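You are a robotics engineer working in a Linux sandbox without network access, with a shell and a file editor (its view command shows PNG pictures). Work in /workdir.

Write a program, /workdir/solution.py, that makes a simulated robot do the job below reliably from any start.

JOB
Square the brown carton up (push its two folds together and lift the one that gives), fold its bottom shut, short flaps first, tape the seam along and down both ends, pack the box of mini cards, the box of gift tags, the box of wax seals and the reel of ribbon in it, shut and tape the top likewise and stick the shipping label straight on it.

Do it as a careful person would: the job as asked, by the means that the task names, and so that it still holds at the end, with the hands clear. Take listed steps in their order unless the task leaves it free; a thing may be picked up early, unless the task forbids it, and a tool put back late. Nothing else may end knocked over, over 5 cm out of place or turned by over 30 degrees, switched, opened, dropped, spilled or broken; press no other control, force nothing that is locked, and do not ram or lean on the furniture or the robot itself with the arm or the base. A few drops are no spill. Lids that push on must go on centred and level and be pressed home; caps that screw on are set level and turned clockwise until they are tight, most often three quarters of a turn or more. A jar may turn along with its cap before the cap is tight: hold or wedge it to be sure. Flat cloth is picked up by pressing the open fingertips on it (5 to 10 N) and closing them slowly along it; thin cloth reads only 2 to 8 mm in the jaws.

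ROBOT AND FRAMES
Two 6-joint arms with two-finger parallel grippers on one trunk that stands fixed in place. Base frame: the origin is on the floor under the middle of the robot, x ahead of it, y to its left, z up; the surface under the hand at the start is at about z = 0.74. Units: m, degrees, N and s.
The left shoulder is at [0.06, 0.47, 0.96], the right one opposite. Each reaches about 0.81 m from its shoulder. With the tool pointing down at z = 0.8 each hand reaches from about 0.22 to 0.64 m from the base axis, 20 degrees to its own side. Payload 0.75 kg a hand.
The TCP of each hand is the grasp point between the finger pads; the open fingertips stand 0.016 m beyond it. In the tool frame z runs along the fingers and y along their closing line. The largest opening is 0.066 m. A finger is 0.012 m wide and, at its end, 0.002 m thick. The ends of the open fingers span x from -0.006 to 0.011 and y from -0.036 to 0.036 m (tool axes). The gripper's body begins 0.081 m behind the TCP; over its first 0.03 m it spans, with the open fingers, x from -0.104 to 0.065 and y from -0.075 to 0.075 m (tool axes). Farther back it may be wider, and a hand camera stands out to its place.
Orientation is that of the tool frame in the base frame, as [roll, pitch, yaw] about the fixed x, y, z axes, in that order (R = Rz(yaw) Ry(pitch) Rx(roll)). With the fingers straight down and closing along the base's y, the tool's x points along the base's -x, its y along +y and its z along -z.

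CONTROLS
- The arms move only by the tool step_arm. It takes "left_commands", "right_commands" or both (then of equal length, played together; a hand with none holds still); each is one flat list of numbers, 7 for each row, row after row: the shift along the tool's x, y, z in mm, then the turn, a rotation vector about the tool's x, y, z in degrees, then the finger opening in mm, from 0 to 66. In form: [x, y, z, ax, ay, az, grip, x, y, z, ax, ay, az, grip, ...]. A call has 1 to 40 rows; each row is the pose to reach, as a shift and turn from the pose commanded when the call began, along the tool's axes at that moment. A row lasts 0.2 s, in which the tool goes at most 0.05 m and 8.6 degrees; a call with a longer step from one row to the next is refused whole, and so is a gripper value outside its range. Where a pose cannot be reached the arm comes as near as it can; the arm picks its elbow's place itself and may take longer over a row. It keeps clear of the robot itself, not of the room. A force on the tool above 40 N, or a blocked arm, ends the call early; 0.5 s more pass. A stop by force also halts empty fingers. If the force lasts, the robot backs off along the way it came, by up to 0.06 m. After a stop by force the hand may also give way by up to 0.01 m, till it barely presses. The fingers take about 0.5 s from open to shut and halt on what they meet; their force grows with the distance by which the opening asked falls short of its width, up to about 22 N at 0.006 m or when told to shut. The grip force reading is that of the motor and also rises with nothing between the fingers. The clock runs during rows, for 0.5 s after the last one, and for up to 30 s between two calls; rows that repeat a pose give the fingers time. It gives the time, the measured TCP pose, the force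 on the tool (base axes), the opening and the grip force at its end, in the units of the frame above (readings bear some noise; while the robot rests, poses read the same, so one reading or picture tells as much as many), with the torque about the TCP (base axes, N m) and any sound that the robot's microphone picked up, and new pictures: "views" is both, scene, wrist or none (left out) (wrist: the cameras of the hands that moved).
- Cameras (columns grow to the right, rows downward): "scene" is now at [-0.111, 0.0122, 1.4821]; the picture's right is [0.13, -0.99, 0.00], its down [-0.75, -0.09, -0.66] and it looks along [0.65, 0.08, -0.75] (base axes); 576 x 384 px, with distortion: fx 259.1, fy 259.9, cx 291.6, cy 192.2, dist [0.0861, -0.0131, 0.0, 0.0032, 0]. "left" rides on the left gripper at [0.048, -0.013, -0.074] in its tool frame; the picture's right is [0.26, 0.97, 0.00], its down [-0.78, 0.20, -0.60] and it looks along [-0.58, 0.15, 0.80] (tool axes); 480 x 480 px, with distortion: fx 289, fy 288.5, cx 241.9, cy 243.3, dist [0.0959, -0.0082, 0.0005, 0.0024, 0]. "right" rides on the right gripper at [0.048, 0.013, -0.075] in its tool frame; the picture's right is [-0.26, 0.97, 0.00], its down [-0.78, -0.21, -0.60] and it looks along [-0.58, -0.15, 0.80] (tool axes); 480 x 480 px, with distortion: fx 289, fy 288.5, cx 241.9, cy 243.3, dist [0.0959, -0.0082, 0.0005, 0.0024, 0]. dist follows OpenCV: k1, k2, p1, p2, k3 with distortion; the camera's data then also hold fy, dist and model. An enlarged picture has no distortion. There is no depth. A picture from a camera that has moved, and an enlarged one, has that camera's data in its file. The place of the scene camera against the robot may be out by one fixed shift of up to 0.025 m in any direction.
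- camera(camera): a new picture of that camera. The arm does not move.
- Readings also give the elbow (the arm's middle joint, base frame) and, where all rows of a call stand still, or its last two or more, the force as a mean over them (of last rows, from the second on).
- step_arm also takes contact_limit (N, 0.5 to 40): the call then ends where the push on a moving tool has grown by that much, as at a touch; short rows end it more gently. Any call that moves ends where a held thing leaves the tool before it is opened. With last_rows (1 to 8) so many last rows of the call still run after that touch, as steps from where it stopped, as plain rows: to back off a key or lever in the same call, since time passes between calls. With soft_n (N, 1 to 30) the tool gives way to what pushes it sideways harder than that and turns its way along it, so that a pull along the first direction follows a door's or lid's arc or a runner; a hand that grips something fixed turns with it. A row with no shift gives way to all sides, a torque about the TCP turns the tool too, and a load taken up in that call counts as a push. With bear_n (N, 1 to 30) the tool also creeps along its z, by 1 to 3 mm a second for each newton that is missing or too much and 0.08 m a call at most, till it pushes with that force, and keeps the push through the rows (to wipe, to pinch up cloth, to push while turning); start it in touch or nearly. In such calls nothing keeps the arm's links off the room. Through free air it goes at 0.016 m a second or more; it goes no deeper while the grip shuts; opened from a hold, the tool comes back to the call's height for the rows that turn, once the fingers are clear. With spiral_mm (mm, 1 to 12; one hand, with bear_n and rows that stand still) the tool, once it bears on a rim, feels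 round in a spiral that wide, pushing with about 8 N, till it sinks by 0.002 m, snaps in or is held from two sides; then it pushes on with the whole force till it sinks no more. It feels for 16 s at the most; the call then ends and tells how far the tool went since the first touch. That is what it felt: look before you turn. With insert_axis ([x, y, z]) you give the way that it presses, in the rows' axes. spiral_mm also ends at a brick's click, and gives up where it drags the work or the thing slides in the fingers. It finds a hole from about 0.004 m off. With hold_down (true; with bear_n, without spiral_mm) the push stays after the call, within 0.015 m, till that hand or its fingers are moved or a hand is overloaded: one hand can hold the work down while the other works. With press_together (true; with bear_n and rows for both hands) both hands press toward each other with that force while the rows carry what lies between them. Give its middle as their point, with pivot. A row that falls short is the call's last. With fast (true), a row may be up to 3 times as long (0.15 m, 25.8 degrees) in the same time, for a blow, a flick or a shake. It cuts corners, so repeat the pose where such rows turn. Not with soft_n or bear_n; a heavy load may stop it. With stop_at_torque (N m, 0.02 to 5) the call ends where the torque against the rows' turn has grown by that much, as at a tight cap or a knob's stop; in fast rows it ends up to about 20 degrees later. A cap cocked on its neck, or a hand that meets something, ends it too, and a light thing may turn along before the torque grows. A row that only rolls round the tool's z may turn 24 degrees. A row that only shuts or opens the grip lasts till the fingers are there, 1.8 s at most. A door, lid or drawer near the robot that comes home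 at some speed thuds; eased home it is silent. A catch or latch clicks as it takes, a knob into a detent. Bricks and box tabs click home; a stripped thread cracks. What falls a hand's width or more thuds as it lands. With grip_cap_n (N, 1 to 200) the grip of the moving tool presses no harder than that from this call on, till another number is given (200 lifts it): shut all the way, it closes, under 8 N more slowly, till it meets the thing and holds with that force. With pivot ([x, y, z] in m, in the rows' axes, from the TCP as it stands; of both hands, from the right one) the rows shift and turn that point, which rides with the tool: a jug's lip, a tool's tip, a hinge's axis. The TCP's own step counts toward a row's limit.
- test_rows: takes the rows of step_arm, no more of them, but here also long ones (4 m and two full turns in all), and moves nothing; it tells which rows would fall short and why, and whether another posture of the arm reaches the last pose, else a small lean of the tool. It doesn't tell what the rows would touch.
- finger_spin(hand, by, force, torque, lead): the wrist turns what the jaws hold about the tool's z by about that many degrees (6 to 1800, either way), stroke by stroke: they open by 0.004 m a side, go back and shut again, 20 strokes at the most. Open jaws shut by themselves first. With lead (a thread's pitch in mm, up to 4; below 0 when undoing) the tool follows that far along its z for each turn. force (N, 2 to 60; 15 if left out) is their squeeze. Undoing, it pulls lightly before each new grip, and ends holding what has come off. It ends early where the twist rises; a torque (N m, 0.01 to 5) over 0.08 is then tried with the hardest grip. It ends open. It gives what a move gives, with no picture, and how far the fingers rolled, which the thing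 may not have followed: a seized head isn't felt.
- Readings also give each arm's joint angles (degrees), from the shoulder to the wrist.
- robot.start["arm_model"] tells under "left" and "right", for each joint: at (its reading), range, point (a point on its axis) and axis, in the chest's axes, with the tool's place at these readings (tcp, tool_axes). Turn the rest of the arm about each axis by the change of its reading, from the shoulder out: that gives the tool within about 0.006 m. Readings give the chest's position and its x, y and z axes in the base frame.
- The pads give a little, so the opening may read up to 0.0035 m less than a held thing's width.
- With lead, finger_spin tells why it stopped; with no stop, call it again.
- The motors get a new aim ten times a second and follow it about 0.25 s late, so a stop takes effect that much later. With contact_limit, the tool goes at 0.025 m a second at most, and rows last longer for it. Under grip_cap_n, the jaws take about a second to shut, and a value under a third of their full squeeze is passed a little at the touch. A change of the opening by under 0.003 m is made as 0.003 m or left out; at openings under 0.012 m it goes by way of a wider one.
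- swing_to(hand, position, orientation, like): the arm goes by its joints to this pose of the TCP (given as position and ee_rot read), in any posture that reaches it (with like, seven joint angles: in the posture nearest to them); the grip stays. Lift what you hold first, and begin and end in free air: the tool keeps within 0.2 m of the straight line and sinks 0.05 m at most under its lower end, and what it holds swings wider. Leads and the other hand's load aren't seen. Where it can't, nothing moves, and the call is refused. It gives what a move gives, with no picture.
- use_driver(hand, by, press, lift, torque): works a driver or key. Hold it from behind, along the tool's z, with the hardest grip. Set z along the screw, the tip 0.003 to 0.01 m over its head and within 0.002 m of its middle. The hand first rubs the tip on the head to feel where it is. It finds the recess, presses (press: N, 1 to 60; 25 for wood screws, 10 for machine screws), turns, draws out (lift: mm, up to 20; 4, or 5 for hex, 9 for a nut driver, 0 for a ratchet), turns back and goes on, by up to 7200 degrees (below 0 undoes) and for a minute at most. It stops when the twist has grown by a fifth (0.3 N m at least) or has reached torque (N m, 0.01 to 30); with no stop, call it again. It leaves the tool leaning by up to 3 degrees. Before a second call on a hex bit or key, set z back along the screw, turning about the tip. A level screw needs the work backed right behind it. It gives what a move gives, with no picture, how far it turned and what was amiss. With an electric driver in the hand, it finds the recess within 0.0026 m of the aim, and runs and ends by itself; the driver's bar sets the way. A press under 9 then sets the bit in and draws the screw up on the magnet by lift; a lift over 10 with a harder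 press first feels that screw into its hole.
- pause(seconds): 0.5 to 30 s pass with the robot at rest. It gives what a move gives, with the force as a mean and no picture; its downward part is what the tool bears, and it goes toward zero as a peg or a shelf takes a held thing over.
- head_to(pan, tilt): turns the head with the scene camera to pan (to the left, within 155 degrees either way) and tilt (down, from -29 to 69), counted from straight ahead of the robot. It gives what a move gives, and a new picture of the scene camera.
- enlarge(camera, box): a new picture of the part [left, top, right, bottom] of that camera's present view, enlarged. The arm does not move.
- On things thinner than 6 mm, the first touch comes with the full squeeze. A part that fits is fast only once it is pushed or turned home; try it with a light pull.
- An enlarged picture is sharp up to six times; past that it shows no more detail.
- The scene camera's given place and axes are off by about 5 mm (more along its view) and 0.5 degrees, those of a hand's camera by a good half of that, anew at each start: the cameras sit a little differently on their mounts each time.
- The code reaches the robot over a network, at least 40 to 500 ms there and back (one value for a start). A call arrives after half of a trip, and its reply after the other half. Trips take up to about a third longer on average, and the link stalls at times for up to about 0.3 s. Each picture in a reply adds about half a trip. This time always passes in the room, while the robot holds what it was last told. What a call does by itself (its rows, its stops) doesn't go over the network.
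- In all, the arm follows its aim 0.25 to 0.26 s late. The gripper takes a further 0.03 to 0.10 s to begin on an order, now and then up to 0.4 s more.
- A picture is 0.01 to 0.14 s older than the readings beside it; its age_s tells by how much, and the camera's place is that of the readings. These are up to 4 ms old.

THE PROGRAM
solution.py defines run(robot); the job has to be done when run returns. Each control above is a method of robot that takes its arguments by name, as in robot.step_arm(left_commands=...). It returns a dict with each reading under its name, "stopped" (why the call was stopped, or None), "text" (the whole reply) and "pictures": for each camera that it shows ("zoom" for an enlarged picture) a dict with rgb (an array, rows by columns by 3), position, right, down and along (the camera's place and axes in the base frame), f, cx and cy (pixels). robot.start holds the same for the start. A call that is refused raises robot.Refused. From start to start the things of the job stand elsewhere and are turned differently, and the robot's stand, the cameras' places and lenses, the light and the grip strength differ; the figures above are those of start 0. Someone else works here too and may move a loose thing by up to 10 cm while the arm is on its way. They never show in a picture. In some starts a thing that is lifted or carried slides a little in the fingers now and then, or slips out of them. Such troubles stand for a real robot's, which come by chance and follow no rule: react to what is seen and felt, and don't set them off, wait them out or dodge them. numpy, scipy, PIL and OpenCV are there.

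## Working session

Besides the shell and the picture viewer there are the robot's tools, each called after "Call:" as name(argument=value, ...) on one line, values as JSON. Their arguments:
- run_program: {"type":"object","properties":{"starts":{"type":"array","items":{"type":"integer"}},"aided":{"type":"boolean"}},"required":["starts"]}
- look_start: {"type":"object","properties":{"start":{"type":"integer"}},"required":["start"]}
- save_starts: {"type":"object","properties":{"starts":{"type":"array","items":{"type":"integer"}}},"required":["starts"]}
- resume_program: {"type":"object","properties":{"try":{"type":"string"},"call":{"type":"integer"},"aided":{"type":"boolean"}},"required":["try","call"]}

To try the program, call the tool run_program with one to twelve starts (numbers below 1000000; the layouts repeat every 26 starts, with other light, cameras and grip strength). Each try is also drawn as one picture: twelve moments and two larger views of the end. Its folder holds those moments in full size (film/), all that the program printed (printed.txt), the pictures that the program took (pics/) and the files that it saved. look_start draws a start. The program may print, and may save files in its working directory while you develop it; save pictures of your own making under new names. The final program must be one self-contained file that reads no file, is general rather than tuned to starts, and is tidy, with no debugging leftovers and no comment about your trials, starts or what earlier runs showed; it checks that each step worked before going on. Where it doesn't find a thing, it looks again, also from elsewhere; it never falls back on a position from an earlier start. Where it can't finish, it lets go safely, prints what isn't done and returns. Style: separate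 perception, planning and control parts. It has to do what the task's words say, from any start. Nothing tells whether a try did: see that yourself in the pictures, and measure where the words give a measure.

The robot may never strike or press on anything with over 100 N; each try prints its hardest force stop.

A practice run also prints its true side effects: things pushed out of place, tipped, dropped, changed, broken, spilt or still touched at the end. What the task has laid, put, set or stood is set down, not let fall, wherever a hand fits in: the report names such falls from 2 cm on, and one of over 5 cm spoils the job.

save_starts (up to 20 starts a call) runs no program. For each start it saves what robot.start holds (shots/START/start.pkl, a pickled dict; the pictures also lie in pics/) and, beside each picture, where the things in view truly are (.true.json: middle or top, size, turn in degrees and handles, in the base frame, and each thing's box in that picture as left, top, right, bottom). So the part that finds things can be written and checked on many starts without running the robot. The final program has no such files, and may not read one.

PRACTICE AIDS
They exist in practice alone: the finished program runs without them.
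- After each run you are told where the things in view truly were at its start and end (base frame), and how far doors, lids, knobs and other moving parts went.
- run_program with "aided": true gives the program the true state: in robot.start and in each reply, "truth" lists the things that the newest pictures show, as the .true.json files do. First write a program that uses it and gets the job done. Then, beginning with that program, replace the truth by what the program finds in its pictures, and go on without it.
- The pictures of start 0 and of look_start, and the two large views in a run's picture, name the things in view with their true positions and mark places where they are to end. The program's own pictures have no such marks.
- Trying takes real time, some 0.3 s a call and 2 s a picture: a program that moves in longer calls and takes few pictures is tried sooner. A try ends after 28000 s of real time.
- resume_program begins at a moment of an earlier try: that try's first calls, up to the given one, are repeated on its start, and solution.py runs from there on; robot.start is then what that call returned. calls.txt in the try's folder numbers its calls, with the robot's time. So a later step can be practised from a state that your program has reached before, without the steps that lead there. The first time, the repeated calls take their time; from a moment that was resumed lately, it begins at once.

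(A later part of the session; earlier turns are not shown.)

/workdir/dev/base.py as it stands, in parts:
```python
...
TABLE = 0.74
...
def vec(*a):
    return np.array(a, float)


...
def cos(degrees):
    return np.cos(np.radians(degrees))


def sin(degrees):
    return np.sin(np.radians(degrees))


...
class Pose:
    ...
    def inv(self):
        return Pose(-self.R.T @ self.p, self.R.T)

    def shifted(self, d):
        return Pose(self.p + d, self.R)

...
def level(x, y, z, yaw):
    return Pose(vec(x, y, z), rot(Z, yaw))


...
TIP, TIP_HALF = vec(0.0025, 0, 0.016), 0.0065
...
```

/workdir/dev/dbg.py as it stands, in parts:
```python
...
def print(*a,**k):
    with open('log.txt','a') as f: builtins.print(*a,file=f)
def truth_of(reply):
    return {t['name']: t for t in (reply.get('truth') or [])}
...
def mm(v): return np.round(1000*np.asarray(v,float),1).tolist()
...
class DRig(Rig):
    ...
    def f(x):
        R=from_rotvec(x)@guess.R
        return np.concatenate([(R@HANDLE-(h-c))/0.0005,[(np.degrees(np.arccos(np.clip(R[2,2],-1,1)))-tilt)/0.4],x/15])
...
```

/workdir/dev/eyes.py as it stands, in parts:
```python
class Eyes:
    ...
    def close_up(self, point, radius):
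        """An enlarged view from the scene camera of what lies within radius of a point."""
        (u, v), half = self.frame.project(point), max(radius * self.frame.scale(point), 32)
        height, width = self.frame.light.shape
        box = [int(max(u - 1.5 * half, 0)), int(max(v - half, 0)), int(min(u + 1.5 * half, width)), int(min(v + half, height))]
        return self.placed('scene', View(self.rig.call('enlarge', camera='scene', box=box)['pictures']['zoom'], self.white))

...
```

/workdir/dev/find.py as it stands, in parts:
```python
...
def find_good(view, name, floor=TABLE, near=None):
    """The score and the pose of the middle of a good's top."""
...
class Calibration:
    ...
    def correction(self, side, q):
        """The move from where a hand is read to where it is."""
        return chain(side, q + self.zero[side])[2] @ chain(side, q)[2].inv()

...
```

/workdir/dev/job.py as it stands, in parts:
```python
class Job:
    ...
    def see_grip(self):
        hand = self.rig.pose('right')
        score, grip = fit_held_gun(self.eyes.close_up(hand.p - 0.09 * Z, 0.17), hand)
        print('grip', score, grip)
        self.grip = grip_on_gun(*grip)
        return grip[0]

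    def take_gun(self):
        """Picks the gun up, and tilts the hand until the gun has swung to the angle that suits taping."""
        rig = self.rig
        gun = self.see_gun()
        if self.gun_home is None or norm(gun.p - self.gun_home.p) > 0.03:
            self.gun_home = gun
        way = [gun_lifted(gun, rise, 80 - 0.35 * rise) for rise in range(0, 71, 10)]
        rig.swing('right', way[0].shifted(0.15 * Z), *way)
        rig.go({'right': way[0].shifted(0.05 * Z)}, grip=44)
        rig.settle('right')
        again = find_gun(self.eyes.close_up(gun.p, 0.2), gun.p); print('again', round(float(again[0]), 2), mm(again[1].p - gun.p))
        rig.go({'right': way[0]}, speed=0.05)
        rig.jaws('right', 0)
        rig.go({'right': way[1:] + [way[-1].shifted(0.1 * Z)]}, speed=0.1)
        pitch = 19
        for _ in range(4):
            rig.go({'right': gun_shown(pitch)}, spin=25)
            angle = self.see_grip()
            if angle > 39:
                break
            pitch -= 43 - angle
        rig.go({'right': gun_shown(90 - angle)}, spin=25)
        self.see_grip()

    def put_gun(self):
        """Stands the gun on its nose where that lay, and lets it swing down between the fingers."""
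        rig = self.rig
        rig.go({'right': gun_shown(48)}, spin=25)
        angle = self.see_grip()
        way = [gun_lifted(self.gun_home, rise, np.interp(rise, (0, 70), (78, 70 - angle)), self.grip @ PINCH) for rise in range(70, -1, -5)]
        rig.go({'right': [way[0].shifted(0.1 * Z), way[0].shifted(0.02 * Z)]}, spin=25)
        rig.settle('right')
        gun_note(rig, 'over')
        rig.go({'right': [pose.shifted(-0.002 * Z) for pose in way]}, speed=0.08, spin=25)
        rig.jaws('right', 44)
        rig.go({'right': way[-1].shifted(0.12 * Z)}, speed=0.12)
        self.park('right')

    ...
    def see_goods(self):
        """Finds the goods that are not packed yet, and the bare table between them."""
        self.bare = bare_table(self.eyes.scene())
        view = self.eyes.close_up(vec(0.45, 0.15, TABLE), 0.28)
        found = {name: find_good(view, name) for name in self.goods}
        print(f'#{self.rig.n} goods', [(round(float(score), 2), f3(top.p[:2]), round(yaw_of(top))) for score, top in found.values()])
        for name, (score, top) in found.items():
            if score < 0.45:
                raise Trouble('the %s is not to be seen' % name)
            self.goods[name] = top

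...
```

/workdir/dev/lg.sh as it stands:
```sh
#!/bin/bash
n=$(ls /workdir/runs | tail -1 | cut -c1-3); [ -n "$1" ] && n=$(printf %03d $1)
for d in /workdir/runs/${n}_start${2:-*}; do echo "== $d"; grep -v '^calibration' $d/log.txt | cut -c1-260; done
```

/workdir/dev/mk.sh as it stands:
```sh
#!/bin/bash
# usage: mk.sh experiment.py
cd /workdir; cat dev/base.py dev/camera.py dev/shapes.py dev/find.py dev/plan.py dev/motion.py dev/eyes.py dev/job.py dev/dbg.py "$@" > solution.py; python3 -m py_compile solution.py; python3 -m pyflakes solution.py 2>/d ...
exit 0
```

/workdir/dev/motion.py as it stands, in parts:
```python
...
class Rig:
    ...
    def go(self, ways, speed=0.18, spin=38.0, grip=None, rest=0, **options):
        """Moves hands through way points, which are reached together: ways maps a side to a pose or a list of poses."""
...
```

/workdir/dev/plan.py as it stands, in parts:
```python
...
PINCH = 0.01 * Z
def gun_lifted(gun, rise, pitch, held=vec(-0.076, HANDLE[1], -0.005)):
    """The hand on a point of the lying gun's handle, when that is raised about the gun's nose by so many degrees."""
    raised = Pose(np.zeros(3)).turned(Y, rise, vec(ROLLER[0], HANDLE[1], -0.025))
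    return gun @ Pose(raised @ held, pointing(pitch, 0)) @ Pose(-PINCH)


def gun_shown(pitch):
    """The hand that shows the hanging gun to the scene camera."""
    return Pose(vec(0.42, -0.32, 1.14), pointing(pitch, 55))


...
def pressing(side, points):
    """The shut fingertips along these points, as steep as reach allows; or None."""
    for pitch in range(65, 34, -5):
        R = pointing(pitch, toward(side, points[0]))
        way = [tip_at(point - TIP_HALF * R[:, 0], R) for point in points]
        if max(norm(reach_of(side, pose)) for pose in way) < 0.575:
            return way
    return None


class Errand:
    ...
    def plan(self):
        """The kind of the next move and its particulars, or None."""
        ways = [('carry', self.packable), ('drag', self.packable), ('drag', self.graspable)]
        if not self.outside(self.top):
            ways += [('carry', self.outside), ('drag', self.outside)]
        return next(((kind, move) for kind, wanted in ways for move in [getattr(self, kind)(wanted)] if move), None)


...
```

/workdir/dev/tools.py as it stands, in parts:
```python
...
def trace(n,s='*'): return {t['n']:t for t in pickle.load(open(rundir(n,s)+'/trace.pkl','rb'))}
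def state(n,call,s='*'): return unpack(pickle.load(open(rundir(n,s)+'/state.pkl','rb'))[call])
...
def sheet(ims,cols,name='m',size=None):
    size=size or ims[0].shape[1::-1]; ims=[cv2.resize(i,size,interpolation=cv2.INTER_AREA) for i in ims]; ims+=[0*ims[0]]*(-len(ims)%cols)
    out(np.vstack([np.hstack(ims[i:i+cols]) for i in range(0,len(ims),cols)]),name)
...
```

```bash
cd /workdir && python3 - <<'E'
s=open('dev/plan.py').read()
s=s.replace("for pitch in range(65, 34, -5):","for pitch in range(77, 34, -3):")
open('dev/plan.py','w').write(s)
s=open('dev/job.py').read()
s=s.replace("        pitch = 19\n        for _ in range(4):","        pitch = 27\n        for _ in range(4):")
old=s[s.index("        rig.go({'right': gun_shown(48)}, spin=25)"):s.index("        rig.go({'right': [way[0].shifted(0.1 * Z), way[0].shifted(0.02 * Z)]}")]
new='''        rig.go({'right': [gun_shown(pitch) for pitch in (60, 100, 62)]}, spin=30)
        angle = self.see_grip()
        top = np.clip(angle + 50, 25, 75)
        way = [gun_lifted(self.gun_home, top * t, 78 + (top - angle - 78) * t, self.grip @ PINCH) for t in np.linspace(1, 0, 15)]
'''
s=s.replace(old,new)
old=s[s.index("        view = self.eyes.close_up(vec(0.45, 0.15, TABLE), 0.28)"):s.index("        print(f'#{self.rig.n} goods'")]
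new='''        found = dict.fromkeys(self.goods, (0, None))
        for y in (0.17, -0.2):
            missing = [name for name in found if found[name][0] < 0.7]
            view = self.eyes.close_up(vec(0.45, y, TABLE), 0.28) if missing else None
            found.update({name: max(found[name], find_good(view, name), key=lambda f: f[0]) for name in missing})
'''
s=s.replace(old,new)
open('dev/job.py','w').write(s)
E
sed -n 1,48p dev/tidy_test.py | head -60; dev/mk.sh exp/w.py; cat exp/w.py
```

```text
exec(open('/workdir/dev/maps.py').read().split("if __name__")[0])
import time
from multiprocessing import Pool
def sim(s):
    T=LAY[s]; im=base(s); o=[]
    goods={n:level(t[0],t[1],TABLE+GOODS[n][0][2],t[2]) for n,t in zip(GOODS,T['goods'])}
    tools=tool_blocks(level(T['G'][0],T['G'][1],0,T['G'][2]),level(T['L'][0],T['L'][1],0,T['L'][2]+90))
    t=layout(s).get('pack of tissue paper'); tis=block(level(*t['centre'],t['yaw']) if t else level(0.5,{0:.41,6:.46,7:.51,16:.47}.get(s,max(0.38,max(g[1] for g in T['goods'])+0.12)),0,0),0.26,0.13,0.016)
    place=vec(*T['C'])
    if s==11: place[2]=wrap(place[2]+180)
    def bare_for(extra):
        B=[tis]+extra+[good_block(n,t) for n,t in goods.items()]+tools
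        return lambda P: np.minimum(np.minimum(gaps(P,B),P[:,0]-(0.285 if s==9 else 0.235)),(tis[0].p[1]+0.065)-P[:,1])
    def do(n,r,col):
        kind,m=r
        new=m[2]@grasp(*m[1]).inv() if kind=='carry' else goods[n].shifted(m[1][-1].p-m[1][0].p)
        o.append(f"{kind}-{n.split()[-1]}-{m[0][0]}{m[1][1] if kind=='carry' else ''}")
        cv2.line(im,px(goods[n].p),px(new.p),col); goods[n]=new; rect(im,new,*GOODS[n][0][:2],col)
    t0=time.time(); left=set()
    for k in range(14):
        way,moved=plan_squaring(place,goods,tools)
        hard=[n for n in goods if n not in moved and n not in left and not packing_grasp(n,goods[n],tools+[DECK])]; r=None
        for n in sorted(moved,key=lambda n:-goods[n].p[1])+hard:
            blocks=[DECK,flat_block(place)]+tools+[good_block(m,t) for m,t in goods.items() if m!=n]
            r=Errand(n,goods[n],blocks,working_room(way),bare_for([flat_block(place)])).plan()
            if r: break
            left.add(n)
        if r: do(n,r,(0,160,0))
        elif moved: o.append('STUCK'+str(moved)); break
        elif len(way)>1:
            w=plan_slide(way); n=len(w['left']) if w['left'] and w['right'] else 0
            if not n: o.append('NOSLIDE'); break
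            place=way[n-1].copy(); place[2]=wrap(place[2]); o.append(f'slide{np.round(place,2).tolist()}')
        else: break
    rect(im,level(place[0],place[1],0,place[2]),0.34,0.24,(0,160,0),1)
    o.append('|'); carton=open_carton_blocks(level(0.352,0,0,-50))
    for n in list(GOODS):
        for k in range(4):
            blocks=[DECK]+tools+[good_block(m,t) for m,t in goods.items() if m!=n]
            r=packing_grasp(n,goods[n],blocks)
            if r: o.append(f'{r[0][0]}{r[1][1]}'); goods.pop(n); break
            r=Errand(n,goods[n],blocks+carton,carton,bare_for(carton)).plan()
            if not r: o.append('STUCK '+n); goods.pop(n); break
            do(n,r,(0,190,190))
    return f'{s} {time.time()-t0:.0f}s '+' '.join(o),im
R=Pool(2).map(sim,[int(a) for a in sys.argv[1:]] or range(26),1)
for r in R: print(r[0])
sheet([r[1] for r in R],5)
run=experiment(whole)
```

Call:
run_program(starts=[9,2,0,6], aided=true)

```text
start 9: the program ran to its end; ended at 271 s after 163 calls; force stops 0; side effects: none; picture: runs/086_start9/film.png
truly, at the start (base frame, m): brown carton middle [0.472, 0.007, 0.741], turned -80.0 degrees; box of mini cards middle [0.378, 0.234, 0.757], turned -88.0 degrees; brown carton inside top [0.428, 0.0, 0.813], turned -80.0 degrees; box of gift tags middle [0.469, 0.345, 0.754], turned -128.0 degrees; box of wax seals middle [0.37, 0.419, 0.755], turned 40.0 degrees; reel of ribbon middle [0.664, 0.202, 0.754], turned 37.0 degrees; shipping label middle [0.69, -0.204, 0.815], turned -83.0 degrees; brown carton left wall middle [0.466, 0.037, 0.747], turned to 2.0 degrees (shut 90.0, open 0.0); brown carton left bottom flap middle [0.386, 0.023, 0.747], turned to 0.0 degrees (shut 90.0, open 0.0); brown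 carton front bottom flap middle [0.388, -0.008, 0.741], turned to 0.0 degrees (shut 90.0, open 0.0); brown carton left top flap middle [0.547, 0.051, 0.747], turned to 0.0 degrees (shut 90.0, open 0.0); brown carton back bottom flap middle [0.412, -0.145, 0.75], turned to 0.0 degrees (shut 90.0, open 0.0); brown carton front top flap middle [0.556, 0.022, 0.741], turned to 0.0 degrees (shut 90.0, open 0.0); brown carton back wall middle [0.496, -0.131, 0.75], turned to 178.0 degrees (shut 90.0, open 0.0); pack of tissue paper middle [0.585, 0.5, 0.748], turned 2.0 degrees; brown carton back top flap middle [0.58, -0.116, 0.75], turned to 0.0 degrees (shut 90.0, open 0.0)
truly, at the end (base frame, m): brown carton middle [0.469, 0.159, 0.741], turned -90.0 degrees; box of mini cards middle [0.375, 0.305, 0.757], turned -89.0 degrees; brown carton inside top [0.424, 0.159, 0.813], turned -90.0 degrees; box of gift tags middle [0.469, 0.345, 0.754], turned -128.0 degrees; box of wax seals middle [0.37, 0.419, 0.755], turned 40.0 degrees; reel of ribbon middle [0.664, 0.202, 0.754], turned 37.0 degrees; shipping label middle [0.69, -0.204, 0.815], turned -83.0 degrees; brown carton back wall middle [0.469, 0.036, 0.812], turned to 151.3 degrees (shut 90.0, open 0.0); brown carton back bottom flap middle [0.384, 0.036, 0.812], turned to 0.0 degrees (shut 90.0, open 0.0); brown carton back top flap middle [0.555, 0.036, 0.812], turned to 0.0 degrees (shut 90.0, open 0.0); brown carton right wall middle [0.469, -0.003, 0.775], turned to 28.7 degrees (shut 90.0, open 0.0); brown carton right bottom flap middle [0.387, -0.003, 0.776], turned to 1.4 degrees (shut 90.0, open 0.0); brown carton right top flap middle [0.551, -0.003, 0.775], turned to 0.0 degrees (shut 90.0, open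 0.0); brown carton left wall middle [0.469, 0.198, 0.778], turned to 28.7 degrees (shut 90.0, open 0.0); brown carton left bottom flap middle [0.387, 0.198, 0.777], turned to 1.5 degrees (shut 90.0, open 0.0); brown carton front bottom flap middle [0.384, 0.159, 0.742], turned to 0.1 degrees (shut 90.0, open 0.0)
truly, parts that move: brown carton left wall turns from 90 (shut) to 0 (open) degrees: 2 at the start, 2 to 53.8 on the way, 28.7 at the end; brown carton left bottom flap turns from 90 (shut) to 0 (open) degrees: 0 at the start, 0 to 1.5 on the way, 1.5 at the end; brown carton front bottom flap turns from 90 (shut) to 0 (open) degrees: 0 at the start, 0 to 0.1 on the way, 0.1 at the end; brown carton left top flap turns from 90 (shut) to 0 (open) degrees: 0 at the start, 0 to 0 on the way, 0 at the end; brown carton back bottom flap turns from 90 (shut) to 0 (open) degrees: 0 at the start, 0 to 0 on the way, 0 at the end; brown carton front top flap turns from 90 (shut) to 0 (open) degrees: 0 at the start, 0 to 0.2 on the way, 0.2 at the end; brown carton back wall turns from 90 (shut) to 0 (open) degrees: 178 at the start, 126.3 to 178 on the way, 151.3 at the end; brown carton back top flap turns from 90 (shut) to 0 (open) degrees: 0 at the start, 0 to 0 on the way, 0 at the end

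start 2: the program ran to its end; ended at 260 s after 141 calls; force stops 1, the hardest at 40 N; side effects: order right is still touched; order left is still touched; order back is still touched; order right bottom is still touched; picture: runs/086_start2/film.png
truly, at the start (base frame, m): brown carton middle [0.431, -0.012, 0.741], turned -78.0 degrees; box of mini cards middle [0.506, 0.183, 0.757], turned 76.0 degrees; brown carton inside top [0.387, -0.021, 0.813], turned -78.0 degrees; box of gift tags middle [0.63, 0.075, 0.754], turned 83.0 degrees; box of wax seals middle [0.334, 0.332, 0.755], turned 154.0 degrees; reel of ribbon middle [0.564, 0.314, 0.754], turned -2.0 degrees; shipping label middle [0.729, -0.285, 0.815], turned -64.0 degrees; brown carton back bottom flap middle [0.377, -0.167, 0.75], turned to 0.0 degrees (shut 90.0, open 0.0); brown carton back wall middle [0.461, -0.148, 0.75], turned to 178.0 degrees (shut 90.0, open 0.0); brown carton front bottom flap middle [0.347, -0.03, 0.741], turned to 0.0 degrees (shut 90.0, open 0.0); brown carton back top flap middle [0.544, -0.13, 0.75], turned to 0.0 degrees (shut 90.0, open 0.0); brown carton left bottom flap middle [0.344, 0.0, 0.747], turned to 0.0 degrees (shut 90.0, open 0.0); blue tape gun middle [0.466, -0.328, 0.769], turned 13.0 degrees; brown carton left wall middle [0.424, 0.018, 0.747], turned to 2.0 degrees (shut 90.0, open 0.0); brown carton front top flap middle [0.514, 0.007, 0.741], turned to 0.0 degrees (shut 90.0, open 0.0); brown carton left top flap middle [0.504, 0.035, 0.747], turned to 0.0 degrees (shut 90.0, open 0.0)
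truly, at the end (base frame, m): brown carton middle [0.42, 0.102, 0.795], turned -97.0 degrees; box of mini cards middle [0.301, 0.446, 0.757], turned 179.0 degrees; brown carton inside top [0.38, 0.145, 0.855], turned -97.0 degrees; box of gift tags middle [0.58, 0.156, 0.754], turned 84.0 degrees; box of wax seals middle [0.334, 0.332, 0.755], turned 154.0 degrees; reel of ribbon middle [0.564, 0.314, 0.754], turned -2.0 degrees; shipping label middle [0.729, -0.285, 0.815], turned -64.0 degrees; brown carton right wall middle [0.41, 0.014, 0.92], turned to 54.6 degrees (shut 90.0, open 0.0); brown carton left wall middle [0.429, 0.185, 0.813], turned to 54.6 degrees (shut 90.0, open 0.0); brown carton right bottom flap middle [0.328, 0.025, 0.92], turned to 1.7 degrees (shut 90.0, open 0.0); brown carton left bottom flap middle [0.348, 0.194, 0.812], turned to 0.1 degrees (shut 90.0, open 0.0); brown carton right top flap middle [0.491, 0.005, 0.92], turned to 0.0 degrees (shut 90.0, open 0.0); brown carton left top flap middle [0.511, 0.176, 0.813], turned to 0.1 degrees (shut 90.0, open 0.0); brown carton back wall middle [0.419, 0.097, 0.938], turned to 125.4 degrees (shut 90.0, open 0.0); brown carton front bottom flap middle [0.335, 0.112, 0.795], turned to 0.1 degrees (shut 90.0, open 0.0); brown carton front top flap middle [0.505, 0.092, 0.795], turned to 0.0 degrees (shut 90.0, open 0.0)
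truly, parts that move: brown carton back bottom flap turns from 90 (shut) to 0 (open) degrees: 0 at the start, 0 to 0.2 on the way, 0.2 at the end; brown carton back wall turns from 90 (shut) to 0 (open) degrees: 178 at the start, 125.4 to 178 on the way, 125.4 at the end; brown carton front bottom flap turns from 90 (shut) to 0 (open) degrees: 0 at the start, 0 to 0.1 on the way, 0.1 at the end; brown carton back top flap turns from 90 (shut) to 0 (open) degrees: 0 at the start, 0 to 0.2 on the way, 0.2 at the end; brown carton left bottom flap turns from 90 (shut) to 0 (open) degrees: 0 at the start, 0 to 0.1 on the way, 0.1 at the end; brown carton left wall turns from 90 (shut) to 0 (open) degrees: 2 at the start, 2 to 54.6 on the way, 54.6 at the end; brown carton front top flap turns from 90 (shut) to 0 (open) degrees: 0 at the start, 0 to 0 on the way, 0 at the end; brown carton left top flap turns from 90 (shut) to 0 (open) degrees: 0 at the start, 0 to 0.1 on the way, 0.1 at the end

start 0: the program ran to its end; ended at 776 s after 402 calls; force stops 0; side effects: order ribbon is still touched; picture: runs/086_start0/film.png
truly, at the start (base frame, m): brown carton middle [0.319, -0.035, 0.741], turned -62.0 degrees; box of mini cards middle [0.415, 0.158, 0.757], turned 94.0 degrees; brown carton inside top [0.279, -0.056, 0.813], turned -62.0 degrees; box of gift tags middle [0.316, 0.251, 0.754], turned 62.0 degrees; box of wax seals middle [0.575, 0.158, 0.755], turned -81.0 degrees; reel of ribbon middle [0.528, -0.03, 0.754], turned -16.0 degrees; shipping label middle [0.63, -0.294, 0.815], turned -82.0 degrees; brown carton back wall middle [0.383, -0.159, 0.75], turned to 178.0 degrees (shut 90.0, open 0.0); brown carton back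 bottom flap middle [0.308, -0.199, 0.75], turned to 0.0 degrees (shut 90.0, open 0.0); brown carton left wall middle [0.305, -0.008, 0.747], turned to 2.0 degrees (shut 90.0, open 0.0); brown carton front bottom flap middle [0.243, -0.075, 0.741], turned to 0.0 degrees (shut 90.0, open 0.0); brown carton back top flap middle [0.459, -0.12, 0.75], turned to 0.0 degrees (shut 90.0, open 0.0); brown carton left bottom flap middle [0.232, -0.047, 0.747], turned to 0.0 degrees (shut 90.0, open 0.0); brown carton front top flap middle [0.394, 0.004, 0.741], turned to 0.0 degrees (shut 90.0, open 0.0); brown carton left top flap middle [0.377, 0.03, 0.747], turned to 0.0 degrees (shut 90.0, open 0.0)
truly, at the end (base frame, m): brown carton middle [0.414, 0.157, 0.745], turned -85.0 degrees; box of mini cards middle [0.361, 0.051, 0.768], turned 43.0 degrees; brown carton inside top [0.369, 0.151, 0.816], turned -85.0 degrees; box of gift tags middle [0.405, -0.011, 0.763], turned -129.0 degrees; box of wax seals middle [0.395, 0.038, 0.799], turned 50.0 degrees; reel of ribbon middle [0.493, -0.299, 0.957], turned -106.0 degrees; shipping label middle [0.63, -0.294, 0.815], turned -82.0 degrees; label feeder middle [0.663, -0.289, 0.777], turned -82.0 degrees; blue tape gun middle [0.461, -0.474, 0.769], turned 11.0 degrees; brown carton right wall middle [0.428, -0.013, 0.741], turned to 2.0 degrees (shut 90.0, open 0.0); brown carton right top flap middle [0.509, -0.006, 0.742], turned to -0.0 degrees (shut 90.0, open 0.0); brown carton back wall middle [0.425, 0.017, 0.748], turned to 178.0 degrees (shut 90.0, open 0.0); brown carton back top flap middle [0.51, 0.024, 0.748], turned to 0.0 degrees (shut 90.0, open 0.0); brown carton back bottom flap middle [0.34, 0.01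, 0.748], turned to 0.3 degrees (shut 90.0, open 0.0); pack of backing boards middle [0.45, -0.645, 0.749], turned -2.0 degrees; pack of tissue paper middle [0.485, 0.4, 0.748], turned 2.0 degrees
truly, parts that move: brown carton back wall turns from 90 (shut) to 0 (open) degrees: 178 at the start, 126.7 to 178 on the way, 178 at the end; brown carton back bottom flap turns from 90 (shut) to 0 (open) degrees: 0 at the start, 0 to 0.3 on the way, 0.3 at the end; brown carton left wall turns from 90 (shut) to 0 (open) degrees: 2 at the start, 2 to 53.3 on the way, 2 at the end; brown carton front bottom flap turns from 90 (shut) to 0 (open) degrees: 0 at the start, 0 to 0.3 on the way, 0.3 at the end; brown carton back top flap turns from 90 (shut) to 0 (open) degrees: 0 at the start, 0 to 0 on the way, 0 at the end; brown carton left bottom flap turns from 90 (shut) to 0 (open) degrees: 0 at the start, 0 to 0.5 on the way, 0.1 at the end; brown carton front top flap turns from 90 (shut) to 0 (open) degrees: 0 at the start, 0 to 0.1 on the way, 0.1 at the end; brown carton left top flap turns from 90 (shut) to 0 (open) degrees: 0 at the start, 0 to 0 on the way, 0 at the end

start 6: the program ran to its end; ended at 357 s after 208 calls; force stops 1, the hardest at 40 N; side effects: order right is still touched; order left is still touched; order back is still touched; order cards is still touched; picture: runs/086_start6/film.png
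truly, at the start (base frame, m): brown carton middle [0.377, -0.032, 0.741], turned 100.0 degrees; box of mini cards middle [0.584, 0.299, 0.757], turned -97.0 degrees; brown carton inside top [0.421, -0.024, 0.813], turned 100.0 degrees; box of gift tags middle [0.339, 0.308, 0.754], turned 127.0 degrees; box of wax seals middle [0.468, 0.273, 0.755], turned -109.0 degrees; reel of ribbon middle [0.545, 0.146, 0.754], turned 1.0 degrees; shipping label middle [0.499, -0.265, 0.815], turned -79.0 degrees; brown carton left top flap middle [0.301, -0.076, 0.747], turned to 0.0 degrees (shut 90.0, open 0.0); brown carton left wall middle [0.382, -0.062, 0.747], turned to 2.0 degrees (shut 90.0, open 0.0); brown carton front top flap middle [0.293, -0.047, 0.741], turned to 0.0 degrees (shut 90.0, open 0.0); brown carton left bottom flap middle [0.463, -0.047, 0.747], turned to 0.0 degrees (shut 90.0, open 0.0); brown carton front bottom flap middle [0.461, -0.017, 0.741], turned to 0.0 degrees (shut 90.0, open 0.0); brown carton back top flap middle [0.268, 0.091, 0.75], turned to 0.0 degrees (shut 90.0, open 0.0); brown carton back wall middle [0.352, 0.106, 0.75], turned to 178.0 degrees (shut 90.0, open 0.0); label feeder middle [0.531, -0.258, 0.777], turned -79.0 degrees; brown carton back bottom flap middle [0.436, 0.121, 0.75], turned to 0.0 degrees (shut 90.0, open 0.0)
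truly, at the end (base frame, m): brown carton middle [0.469, 0.127, 0.795], turned -106.0 degrees; box of mini cards middle [0.592, 0.314, 0.757], turned -100.0 degrees; brown carton inside top [0.437, 0.177, 0.855], turned -106.0 degrees; box of gift tags middle [0.266, 0.315, 0.754], turned 91.0 degrees; box of wax seals middle [0.276, 0.422, 0.755], turned 92.0 degrees; reel of ribbon middle [0.427, 0.347, 0.754], turned 91.0 degrees; shipping label middle [0.499, -0.265, 0.815], turned -79.0 degrees; brown carton right wall middle [0.444, 0.042, 0.921], turned to 53.8 degrees (shut 90.0, open 0.0); brown carton left wall middle [0.492, 0.206, 0.812], turned to 53.8 degrees (shut 90.0, open 0.0); brown carton left bottom flap middle [0.413, 0.229, 0.812], turned to 0.3 degrees (shut 90.0, open 0.0); brown carton right bottom flap middle [0.365, 0.065, 0.92], turned to 0.2 degrees (shut 90.0, open 0.0); brown carton right top flap middle [0.522, 0.019, 0.92], turned to -0.0 degrees (shut 90.0, open 0.0); brown carton left top flap middle [0.571, 0.183, 0.813], turned to 0.3 degrees (shut 90.0, open 0.0); brown carton back wall middle [0.467, 0.121, 0.938], turned to 126.2 degrees (shut 90.0, open 0.0); brown carton front bottom flap middle [0.387, 0.151, 0.795], turned to 0.1 degrees (shut 90.0, open 0.0); brown carton front top flap middle [0.551, 0.103, 0.795], turned to 0.1 degrees (shut 90.0, open 0.0)
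truly, parts that move: brown carton left top flap turns from 90 (shut) to 0 (open) degrees: 0 at the start, 0 to 0.4 on the way, 0.3 at the end; brown carton left wall turns from 90 (shut) to 0 (open) degrees: 2 at the start, 2 to 53.8 on the way, 53.8 at the end; brown carton front top flap turns from 90 (shut) to 0 (open) degrees: 0 at the start, 0 to 0.1 on the way, 0.1 at the end; brown carton left bottom flap turns from 90 (shut) to 0 (open) degrees: 0 at the start, 0 to 0.4 on the way, 0.3 at the end; brown carton front bottom flap turns from 90 (shut) to 0 (open) degrees: 0 at the start, 0 to 0.2 on the way, 0.1 at the end; brown carton back top flap turns from 90 (shut) to 0 (open) degrees: 0 at the start, 0 to 0.6 on the way, 0.5 at the end; brown carton back wall turns from 90 (shut) to 0 (open) degrees: 178 at the start, 126.2 to 178 on the way, 126.2 at the end; brown carton back bottom flap turns from 90 (shut) to 0 (open) degrees: 0 at the start, 0 to 0.6 on the way, 0.5 at the end
```

```bash
cd /workdir; for s in 9 2 0 6; do dev/lg.sh 86 $s | grep -E "^==|pushed|lying|^    0|stopped|Trouble|Stopped" | cut -c1-170 | head -13; done; python3 dev/mm.py 4 0.6 86:9 90-125
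```

```text
== /workdir/runs/086_start9
=== calibrate from call 0 t=0.0
=== square from call 58 t=90.4
#87 pushed r tip=[0.3591, -0.2528, 0.7426] err=[-0.0, -8.0, -3.8] rerr=[-1.0, 0.1, 0.2] w=0.0494 gf=0.1 q=[25, 24, 129, 61, 19, -102]
    0.024 -0.4 [-13.8 -22.4   7.8]
#93 lying [0.4197, -0.0147] [-103.1, 16.4] 0.87 TRUE 0.425 -0.011 -103.3 17.3
#100 lying [0.4253, -0.0158] [-103.1, 104.8] 0.16 TRUE 0.45 0.068 -103.3 48.2
#102 lying [0.4236, -0.0306] [-96.6, 127.8] 0.14 TRUE 0.457 0.097 -96.9 49.3
#104 lying [0.4336, -0.0244] [-97.4, 126.1] 0.23 TRUE 0.458 0.101 -95.7 50.6
#106 lying [0.448, -0.0094] [-95.8, 124.9] 0.18 TRUE 0.464 0.128 -92.9 50.6
#109 lying [0.4527, -0.0091] [-96.9, 102.7] 0.02 TRUE 0.469 0.159 -90.0 28.7
=== short from call 125 t=210.3
=== long from call 160 t=264.9
== /workdir/runs/086_start2
=== calibrate from call 0 t=0.0
=== square from call 58 t=96.0
#119 pushed r tip=[0.3604, -0.1771, 0.744] err=[2.4, -8.8, -2.3] rerr=[-0.7, -0.1, -0.2] w=0.0503 gf=0.4 q=[36, 29, 118, 46, 24, -88]
    0.024 -0.3 [-11.9 -25.2   4.8]
#125 lying [0.3897, 0.0706] [-98.1, 1.9] 0.9 TRUE 0.397 0.065 -99.2 2.0
#131 pushed r tip=[0.362, -0.1653, 0.7443] err=[4.9, -7.3, -0.3] rerr=[-0.6, -0.5, -0.5] w=0.05 gf=0.0 q=[37, 30, 116, 45, 23, -85]
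    0.024 -2.5 [-12.8 -23.3   6.2]
#137 lying [0.3929, 0.0783] [-97.8, 17.6] 0.84 TRUE 0.4 0.072 -98.6 17.9
  #141 step_arm stopped=stopped in row 24 (right hand): the force on the tool passed its limit at 40 N (the readin []
    raise (Slipped if 'left the tool' in why else Stopped)('an arm was stopped: ' + why.split(';')[0])
<run_path>.Stopped: an arm was stopped: stopped in row 24 (right hand): the force on the tool passed its limit at 40 N (the readings are from after the stop)
== /workdir/runs/086_start0
=== calibrate from call 0 t=0.0
=== square from call 58 t=101.5
#138 pushed r tip=[0.4255, -0.2519, 0.7445] err=[0.7, -8.5, -1.8] rerr=[-0.5, 0.5, -0.4] w=0.0497 gf=0.1 q=[18, 32, 110, 44, 37, -108]
    0.024 -3.9 [-13.3 -15.1   4. ]
    0.03 -3.7 [-12.7 -21.2   7.1]
    0.035 -3.3 [-13.4 -27.    7. ]
#146 lying [0.4193, -0.0077] [-88.0, 17.8] 0.88 TRUE 0.417 -0.007 -88.3 17.9
#152 lying [0.426, 0.0187] [-86.3, 104.9] 0.14 TRUE 0.413 0.154 -83.7 28.4
#154 lying [0.4225, 0.0173] [-84.9, 146.8] 0.21 TRUE 0.413 0.154 -83.7 28.4
#157 lying [0.4301, 0.0184] [-83.3, 102.1] 0.18 TRUE 0.413 0.154 -83.7 28.4
=== short from call 174 t=338.7
=== long from call 210 t=400.8
== /workdir/runs/086_start6
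=== calibrate from call 0 t=0.0
=== square from call 58 t=82.5
#198 pushed r tip=[0.3632, -0.1379, 0.7434] err=[-1.0, -7.2, -2.9] rerr=[-0.8, 0.3, 0.1] w=0.0501 gf=0.1 q=[44, 31, 114, 36, 16, -63]
    0.024 -1.8 [-15.7 -24.5   7. ]
#204 lying [0.4466, 0.0934] [-108.3, 16.8] 0.88 TRUE 0.448 0.096 -108.1 16.9
  #208 step_arm stopped=stopped in row 25 (right hand): the force on the tool passed its limit at 40 N (the readin []
    raise (Slipped if 'left the tool' in why else Stopped)('an arm was stopped: ' + why.split(';')[0])
<run_path>.Stopped: an arm was stopped: stopped in row 25 (right hand): the force on the tool passed its limit at 40 N (the readings are from after the stop)
/workdir/runs/086_start9 7 (1380, 460)
```

```bash
cd /workdir && python3 - <<'E'
exec(open('dev/tools.py').read())
ims=[]
for s in (2,6):
    fs=sorted(glob.glob(f'runs/086_start{s}/film/*')); ims.append(cv2.imread(fs[-1])[...,::-1])
for s,k in ((9,93),(9,100),(0,146),(0,152)): ims.append(cv2.imread(f'runs/086_start{s}/pic/{k:03d}_zoom.png')[...,::-1])
sheet(ims,3,size=(520,347))
for s,a,b in ((2,137,142),(9,93,101)):
    T=trace(86,s)
    for k in range(a,b):
        r=T[k]['reply']; t=truth_of(r)
        print(k,T[k]['name'],r.get('left_position'),r.get('left_force'),r.get('right_position'),r.get('right_force'),{n[13:]:(v['centre'],v.get('now'),v.get('tilt')) for n,v in t.items() if n in('brown carton','brown carton left wall')})
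E
```

```text
137 enlarge None None None None {'': ([0.4, 0.072, 0.741], None, 0), 'left wall': ([0.406, 0.106, 0.766], 17.9, None)}
138 step_arm [0.4246, 0.2069, 0.7687] [2.6, -1.9, 3.7] [0.3605, -0.1835, 0.7791] [-8.1, -7.1, 4.3] {'': ([0.4, 0.072, 0.741], None, 0), 'left wall': ([0.406, 0.106, 0.766], 17.9, None)}
139 step_arm [0.4258, 0.2059, 0.7713] [6.9, -2.9, -2.2] [0.3607, -0.1832, 0.7792] [-7.8, -6.3, 4.9] {'': ([0.4, 0.072, 0.741], None, 0), 'left wall': ([0.406, 0.106, 0.766], 17.9, None)}
140 step_arm [0.4258, 0.1991, 0.7588] [-11.2, 4.0, 7.6] [0.3607, -0.1831, 0.7787] [-7.2, -6.3, 5.4] {'': ([0.4, 0.072, 0.741], None, 0), 'left wall': ([0.406, 0.106, 0.766], 17.9, None)}
141 step_arm [0.4363, 0.2143, 0.7567] [0.2, 3.3, 1.3] [0.4047, 0.009, 0.8658] [9.8, 9.7, 2.1] {'': ([0.42, 0.102, 0.795], None, 33), 'left wall': ([0.429, 0.185, 0.813], 54.6, None)}
93 enlarge None None None None {'': ([0.425, -0.011, 0.741], None, 0), 'left wall': ([0.433, 0.021, 0.766], 17.3, None)}
94 step_arm [0.4471, 0.106, 0.7662] [3.5, -3.0, 4.1] [0.3731, -0.2761, 0.7797] [-7.3, -4.2, 5.5] {'': ([0.425, -0.011, 0.741], None, 0), 'left wall': ([0.433, 0.021, 0.766], 17.3, None)}
95 step_arm [0.4467, 0.1075, 0.7644] [3.7, -3.1, 3.7] [0.3733, -0.2759, 0.7798] [-7.1, -3.5, 5.7] {'': ([0.425, -0.011, 0.741], None, 0), 'left wall': ([0.433, 0.021, 0.766], 17.3, None)}
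96 step_arm [0.4465, 0.1077, 0.7642] [2.0, -3.4, 3.7] [0.3707, -0.2751, 0.7805] [9.1, 1.8, -8.1] {'': ([0.425, -0.011, 0.741], None, 0), 'left wall': ([0.433, 0.021, 0.766], 17.3, None)}
97 step_arm [0.4442, 0.1009, 0.7515] [-13.3, 7.0, 8.0] [0.3705, -0.2751, 0.7806] [7.0, 1.4, -9.5] {'': ([0.425, -0.011, 0.741], None, 0), 'left wall': ([0.433, 0.021, 0.766], 17.3, None)}
98 step_arm [0.4588, 0.1159, 0.7498] [-0.2, 17.3, 8.4] [0.4269, -0.0748, 0.8732] [-16.2, -31.8, 15.8] {'': ([0.444, 0.018, 0.796], None, 33), 'left wall': ([0.461, 0.099, 0.812], 53.8, None)}
99 step_arm [0.4749, 0.2077, 0.8975] [-4.2, 0.1, -7.8] [0.4181, -0.0617, 0.8651] [-6.0, -6.9, 3.3] {'': ([0.45, 0.068, 0.783], None, 24), 'left wall': ([0.467, 0.139, 0.81], 48.2, None)}
100 enlarge None None None None {'': ([0.45, 0.068, 0.783], None, 24), 'left wall': ([0.467, 0.139, 0.81], 48.2, None)}
```

View /workdir/out/m.png

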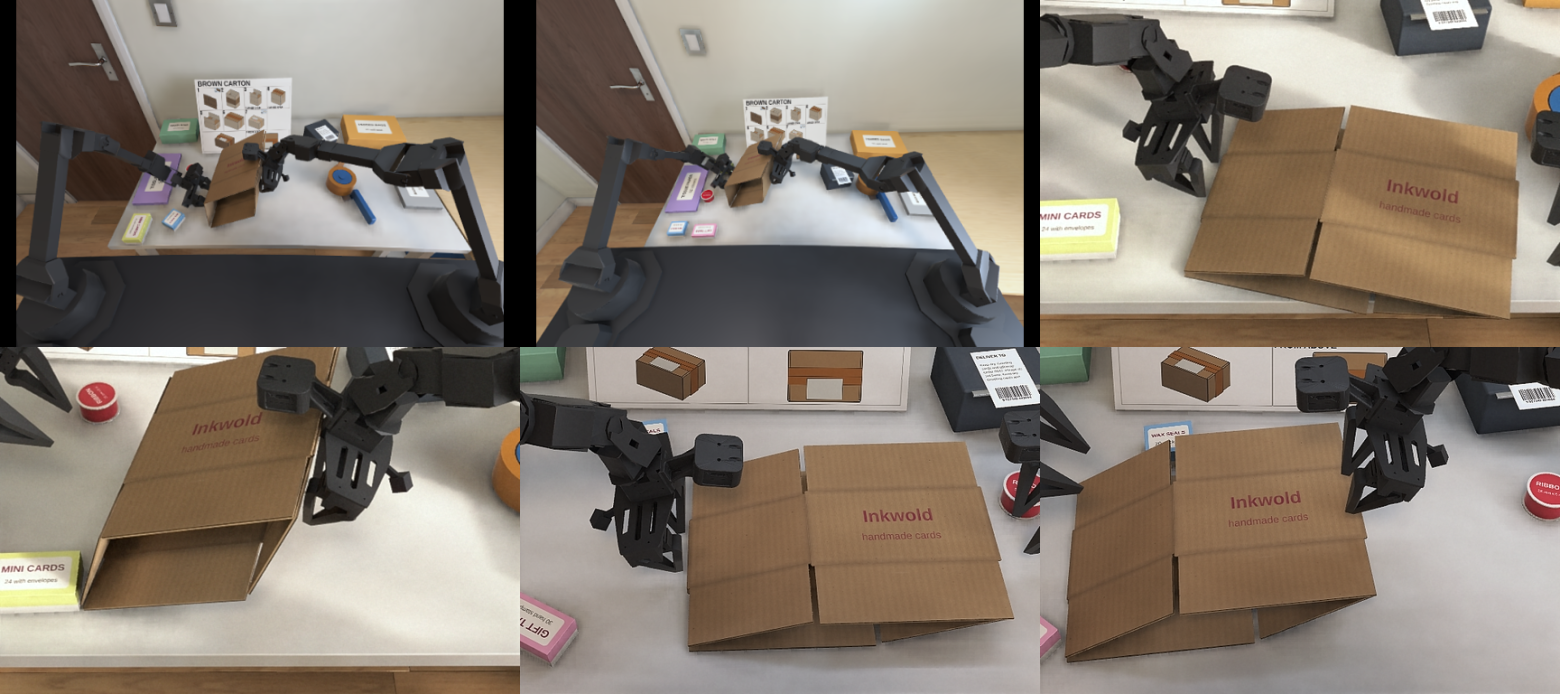

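```bash
cd /workdir
python3 - <<'E'
exec(open('dev/tools.py').read())
ims=[cv2.imread(f'runs/083_start{s}/pic/{k:03d}_zoom.png')[...,::-1] for s,k in ((9,92),(9,96),(9,98),(3,208),(3,212),(3,214))]
sheet(ims,3,size=(520,347))
for s,ks in ((9,(92,96,98)),(3,(208,212,214))):
    for k in ks:
        st=state(83,k,s); last=st['rig']['last']; cal=st['rig']['calibration']; q=np.delete(np.array(last['right_joint angles'],float),2)
        P=cal.correction('right',q)@Pose(last['right_position'],Rotation.from_euler('xyz',last['right_ee_rot'],degrees=True).as_matrix())
        line=[l for l in open(f'runs/083_start{s}/log.txt') if l.startswith(f'#{k} lying')][0]
        x,y=eval(line.split('lying ')[1].split(']')[0]+']'); yaw,c=eval(line.split('] ')[1]+']')
        e=level(x,y,TABLE,yaw).inv()@(P@(TIP-TIP_HALF*X))-vec(0.1,0,0.003)
        print(s,k,'corner',c,'edge along wall',mm(e@vec(cos(c),0,sin(c))),'outside wall',mm(e@vec(sin(c),0,-cos(c))),'F',last['right_force'],last['left_force'])
E
```

```text
9 92 corner 31.8 edge along wall 143.9 outside wall -12.9 F [-1.6, -4.5, -8.5] [-4.4, 8.7, 10.9]
9 96 corner 123.8 edge along wall 119.5 outside wall 3.2 F [-9.4, -10.1, 1.8] [-3.5, 0.2, -8.1]
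9 98 corner 135.4 edge along wall 115.8 outside wall 3.1 F [-8.8, -11.6, 5.1] [-1.7, -0.5, -8.4]
3 208 corner 37.2 edge along wall 140.5 outside wall -2.1 F [-1.0, -6.2, -7.9] [-4.8, 6.2, 13.2]
3 212 corner 125.0 edge along wall 123.3 outside wall 4.8 F [-10.5, -12.7, 2.3] [8.1, -4.0, -7.6]
3 214 corner 135.2 edge along wall 117.6 outside wall 4.8 F [-11.5, -15.3, 2.4] [7.7, -4.6, -8.8]
```

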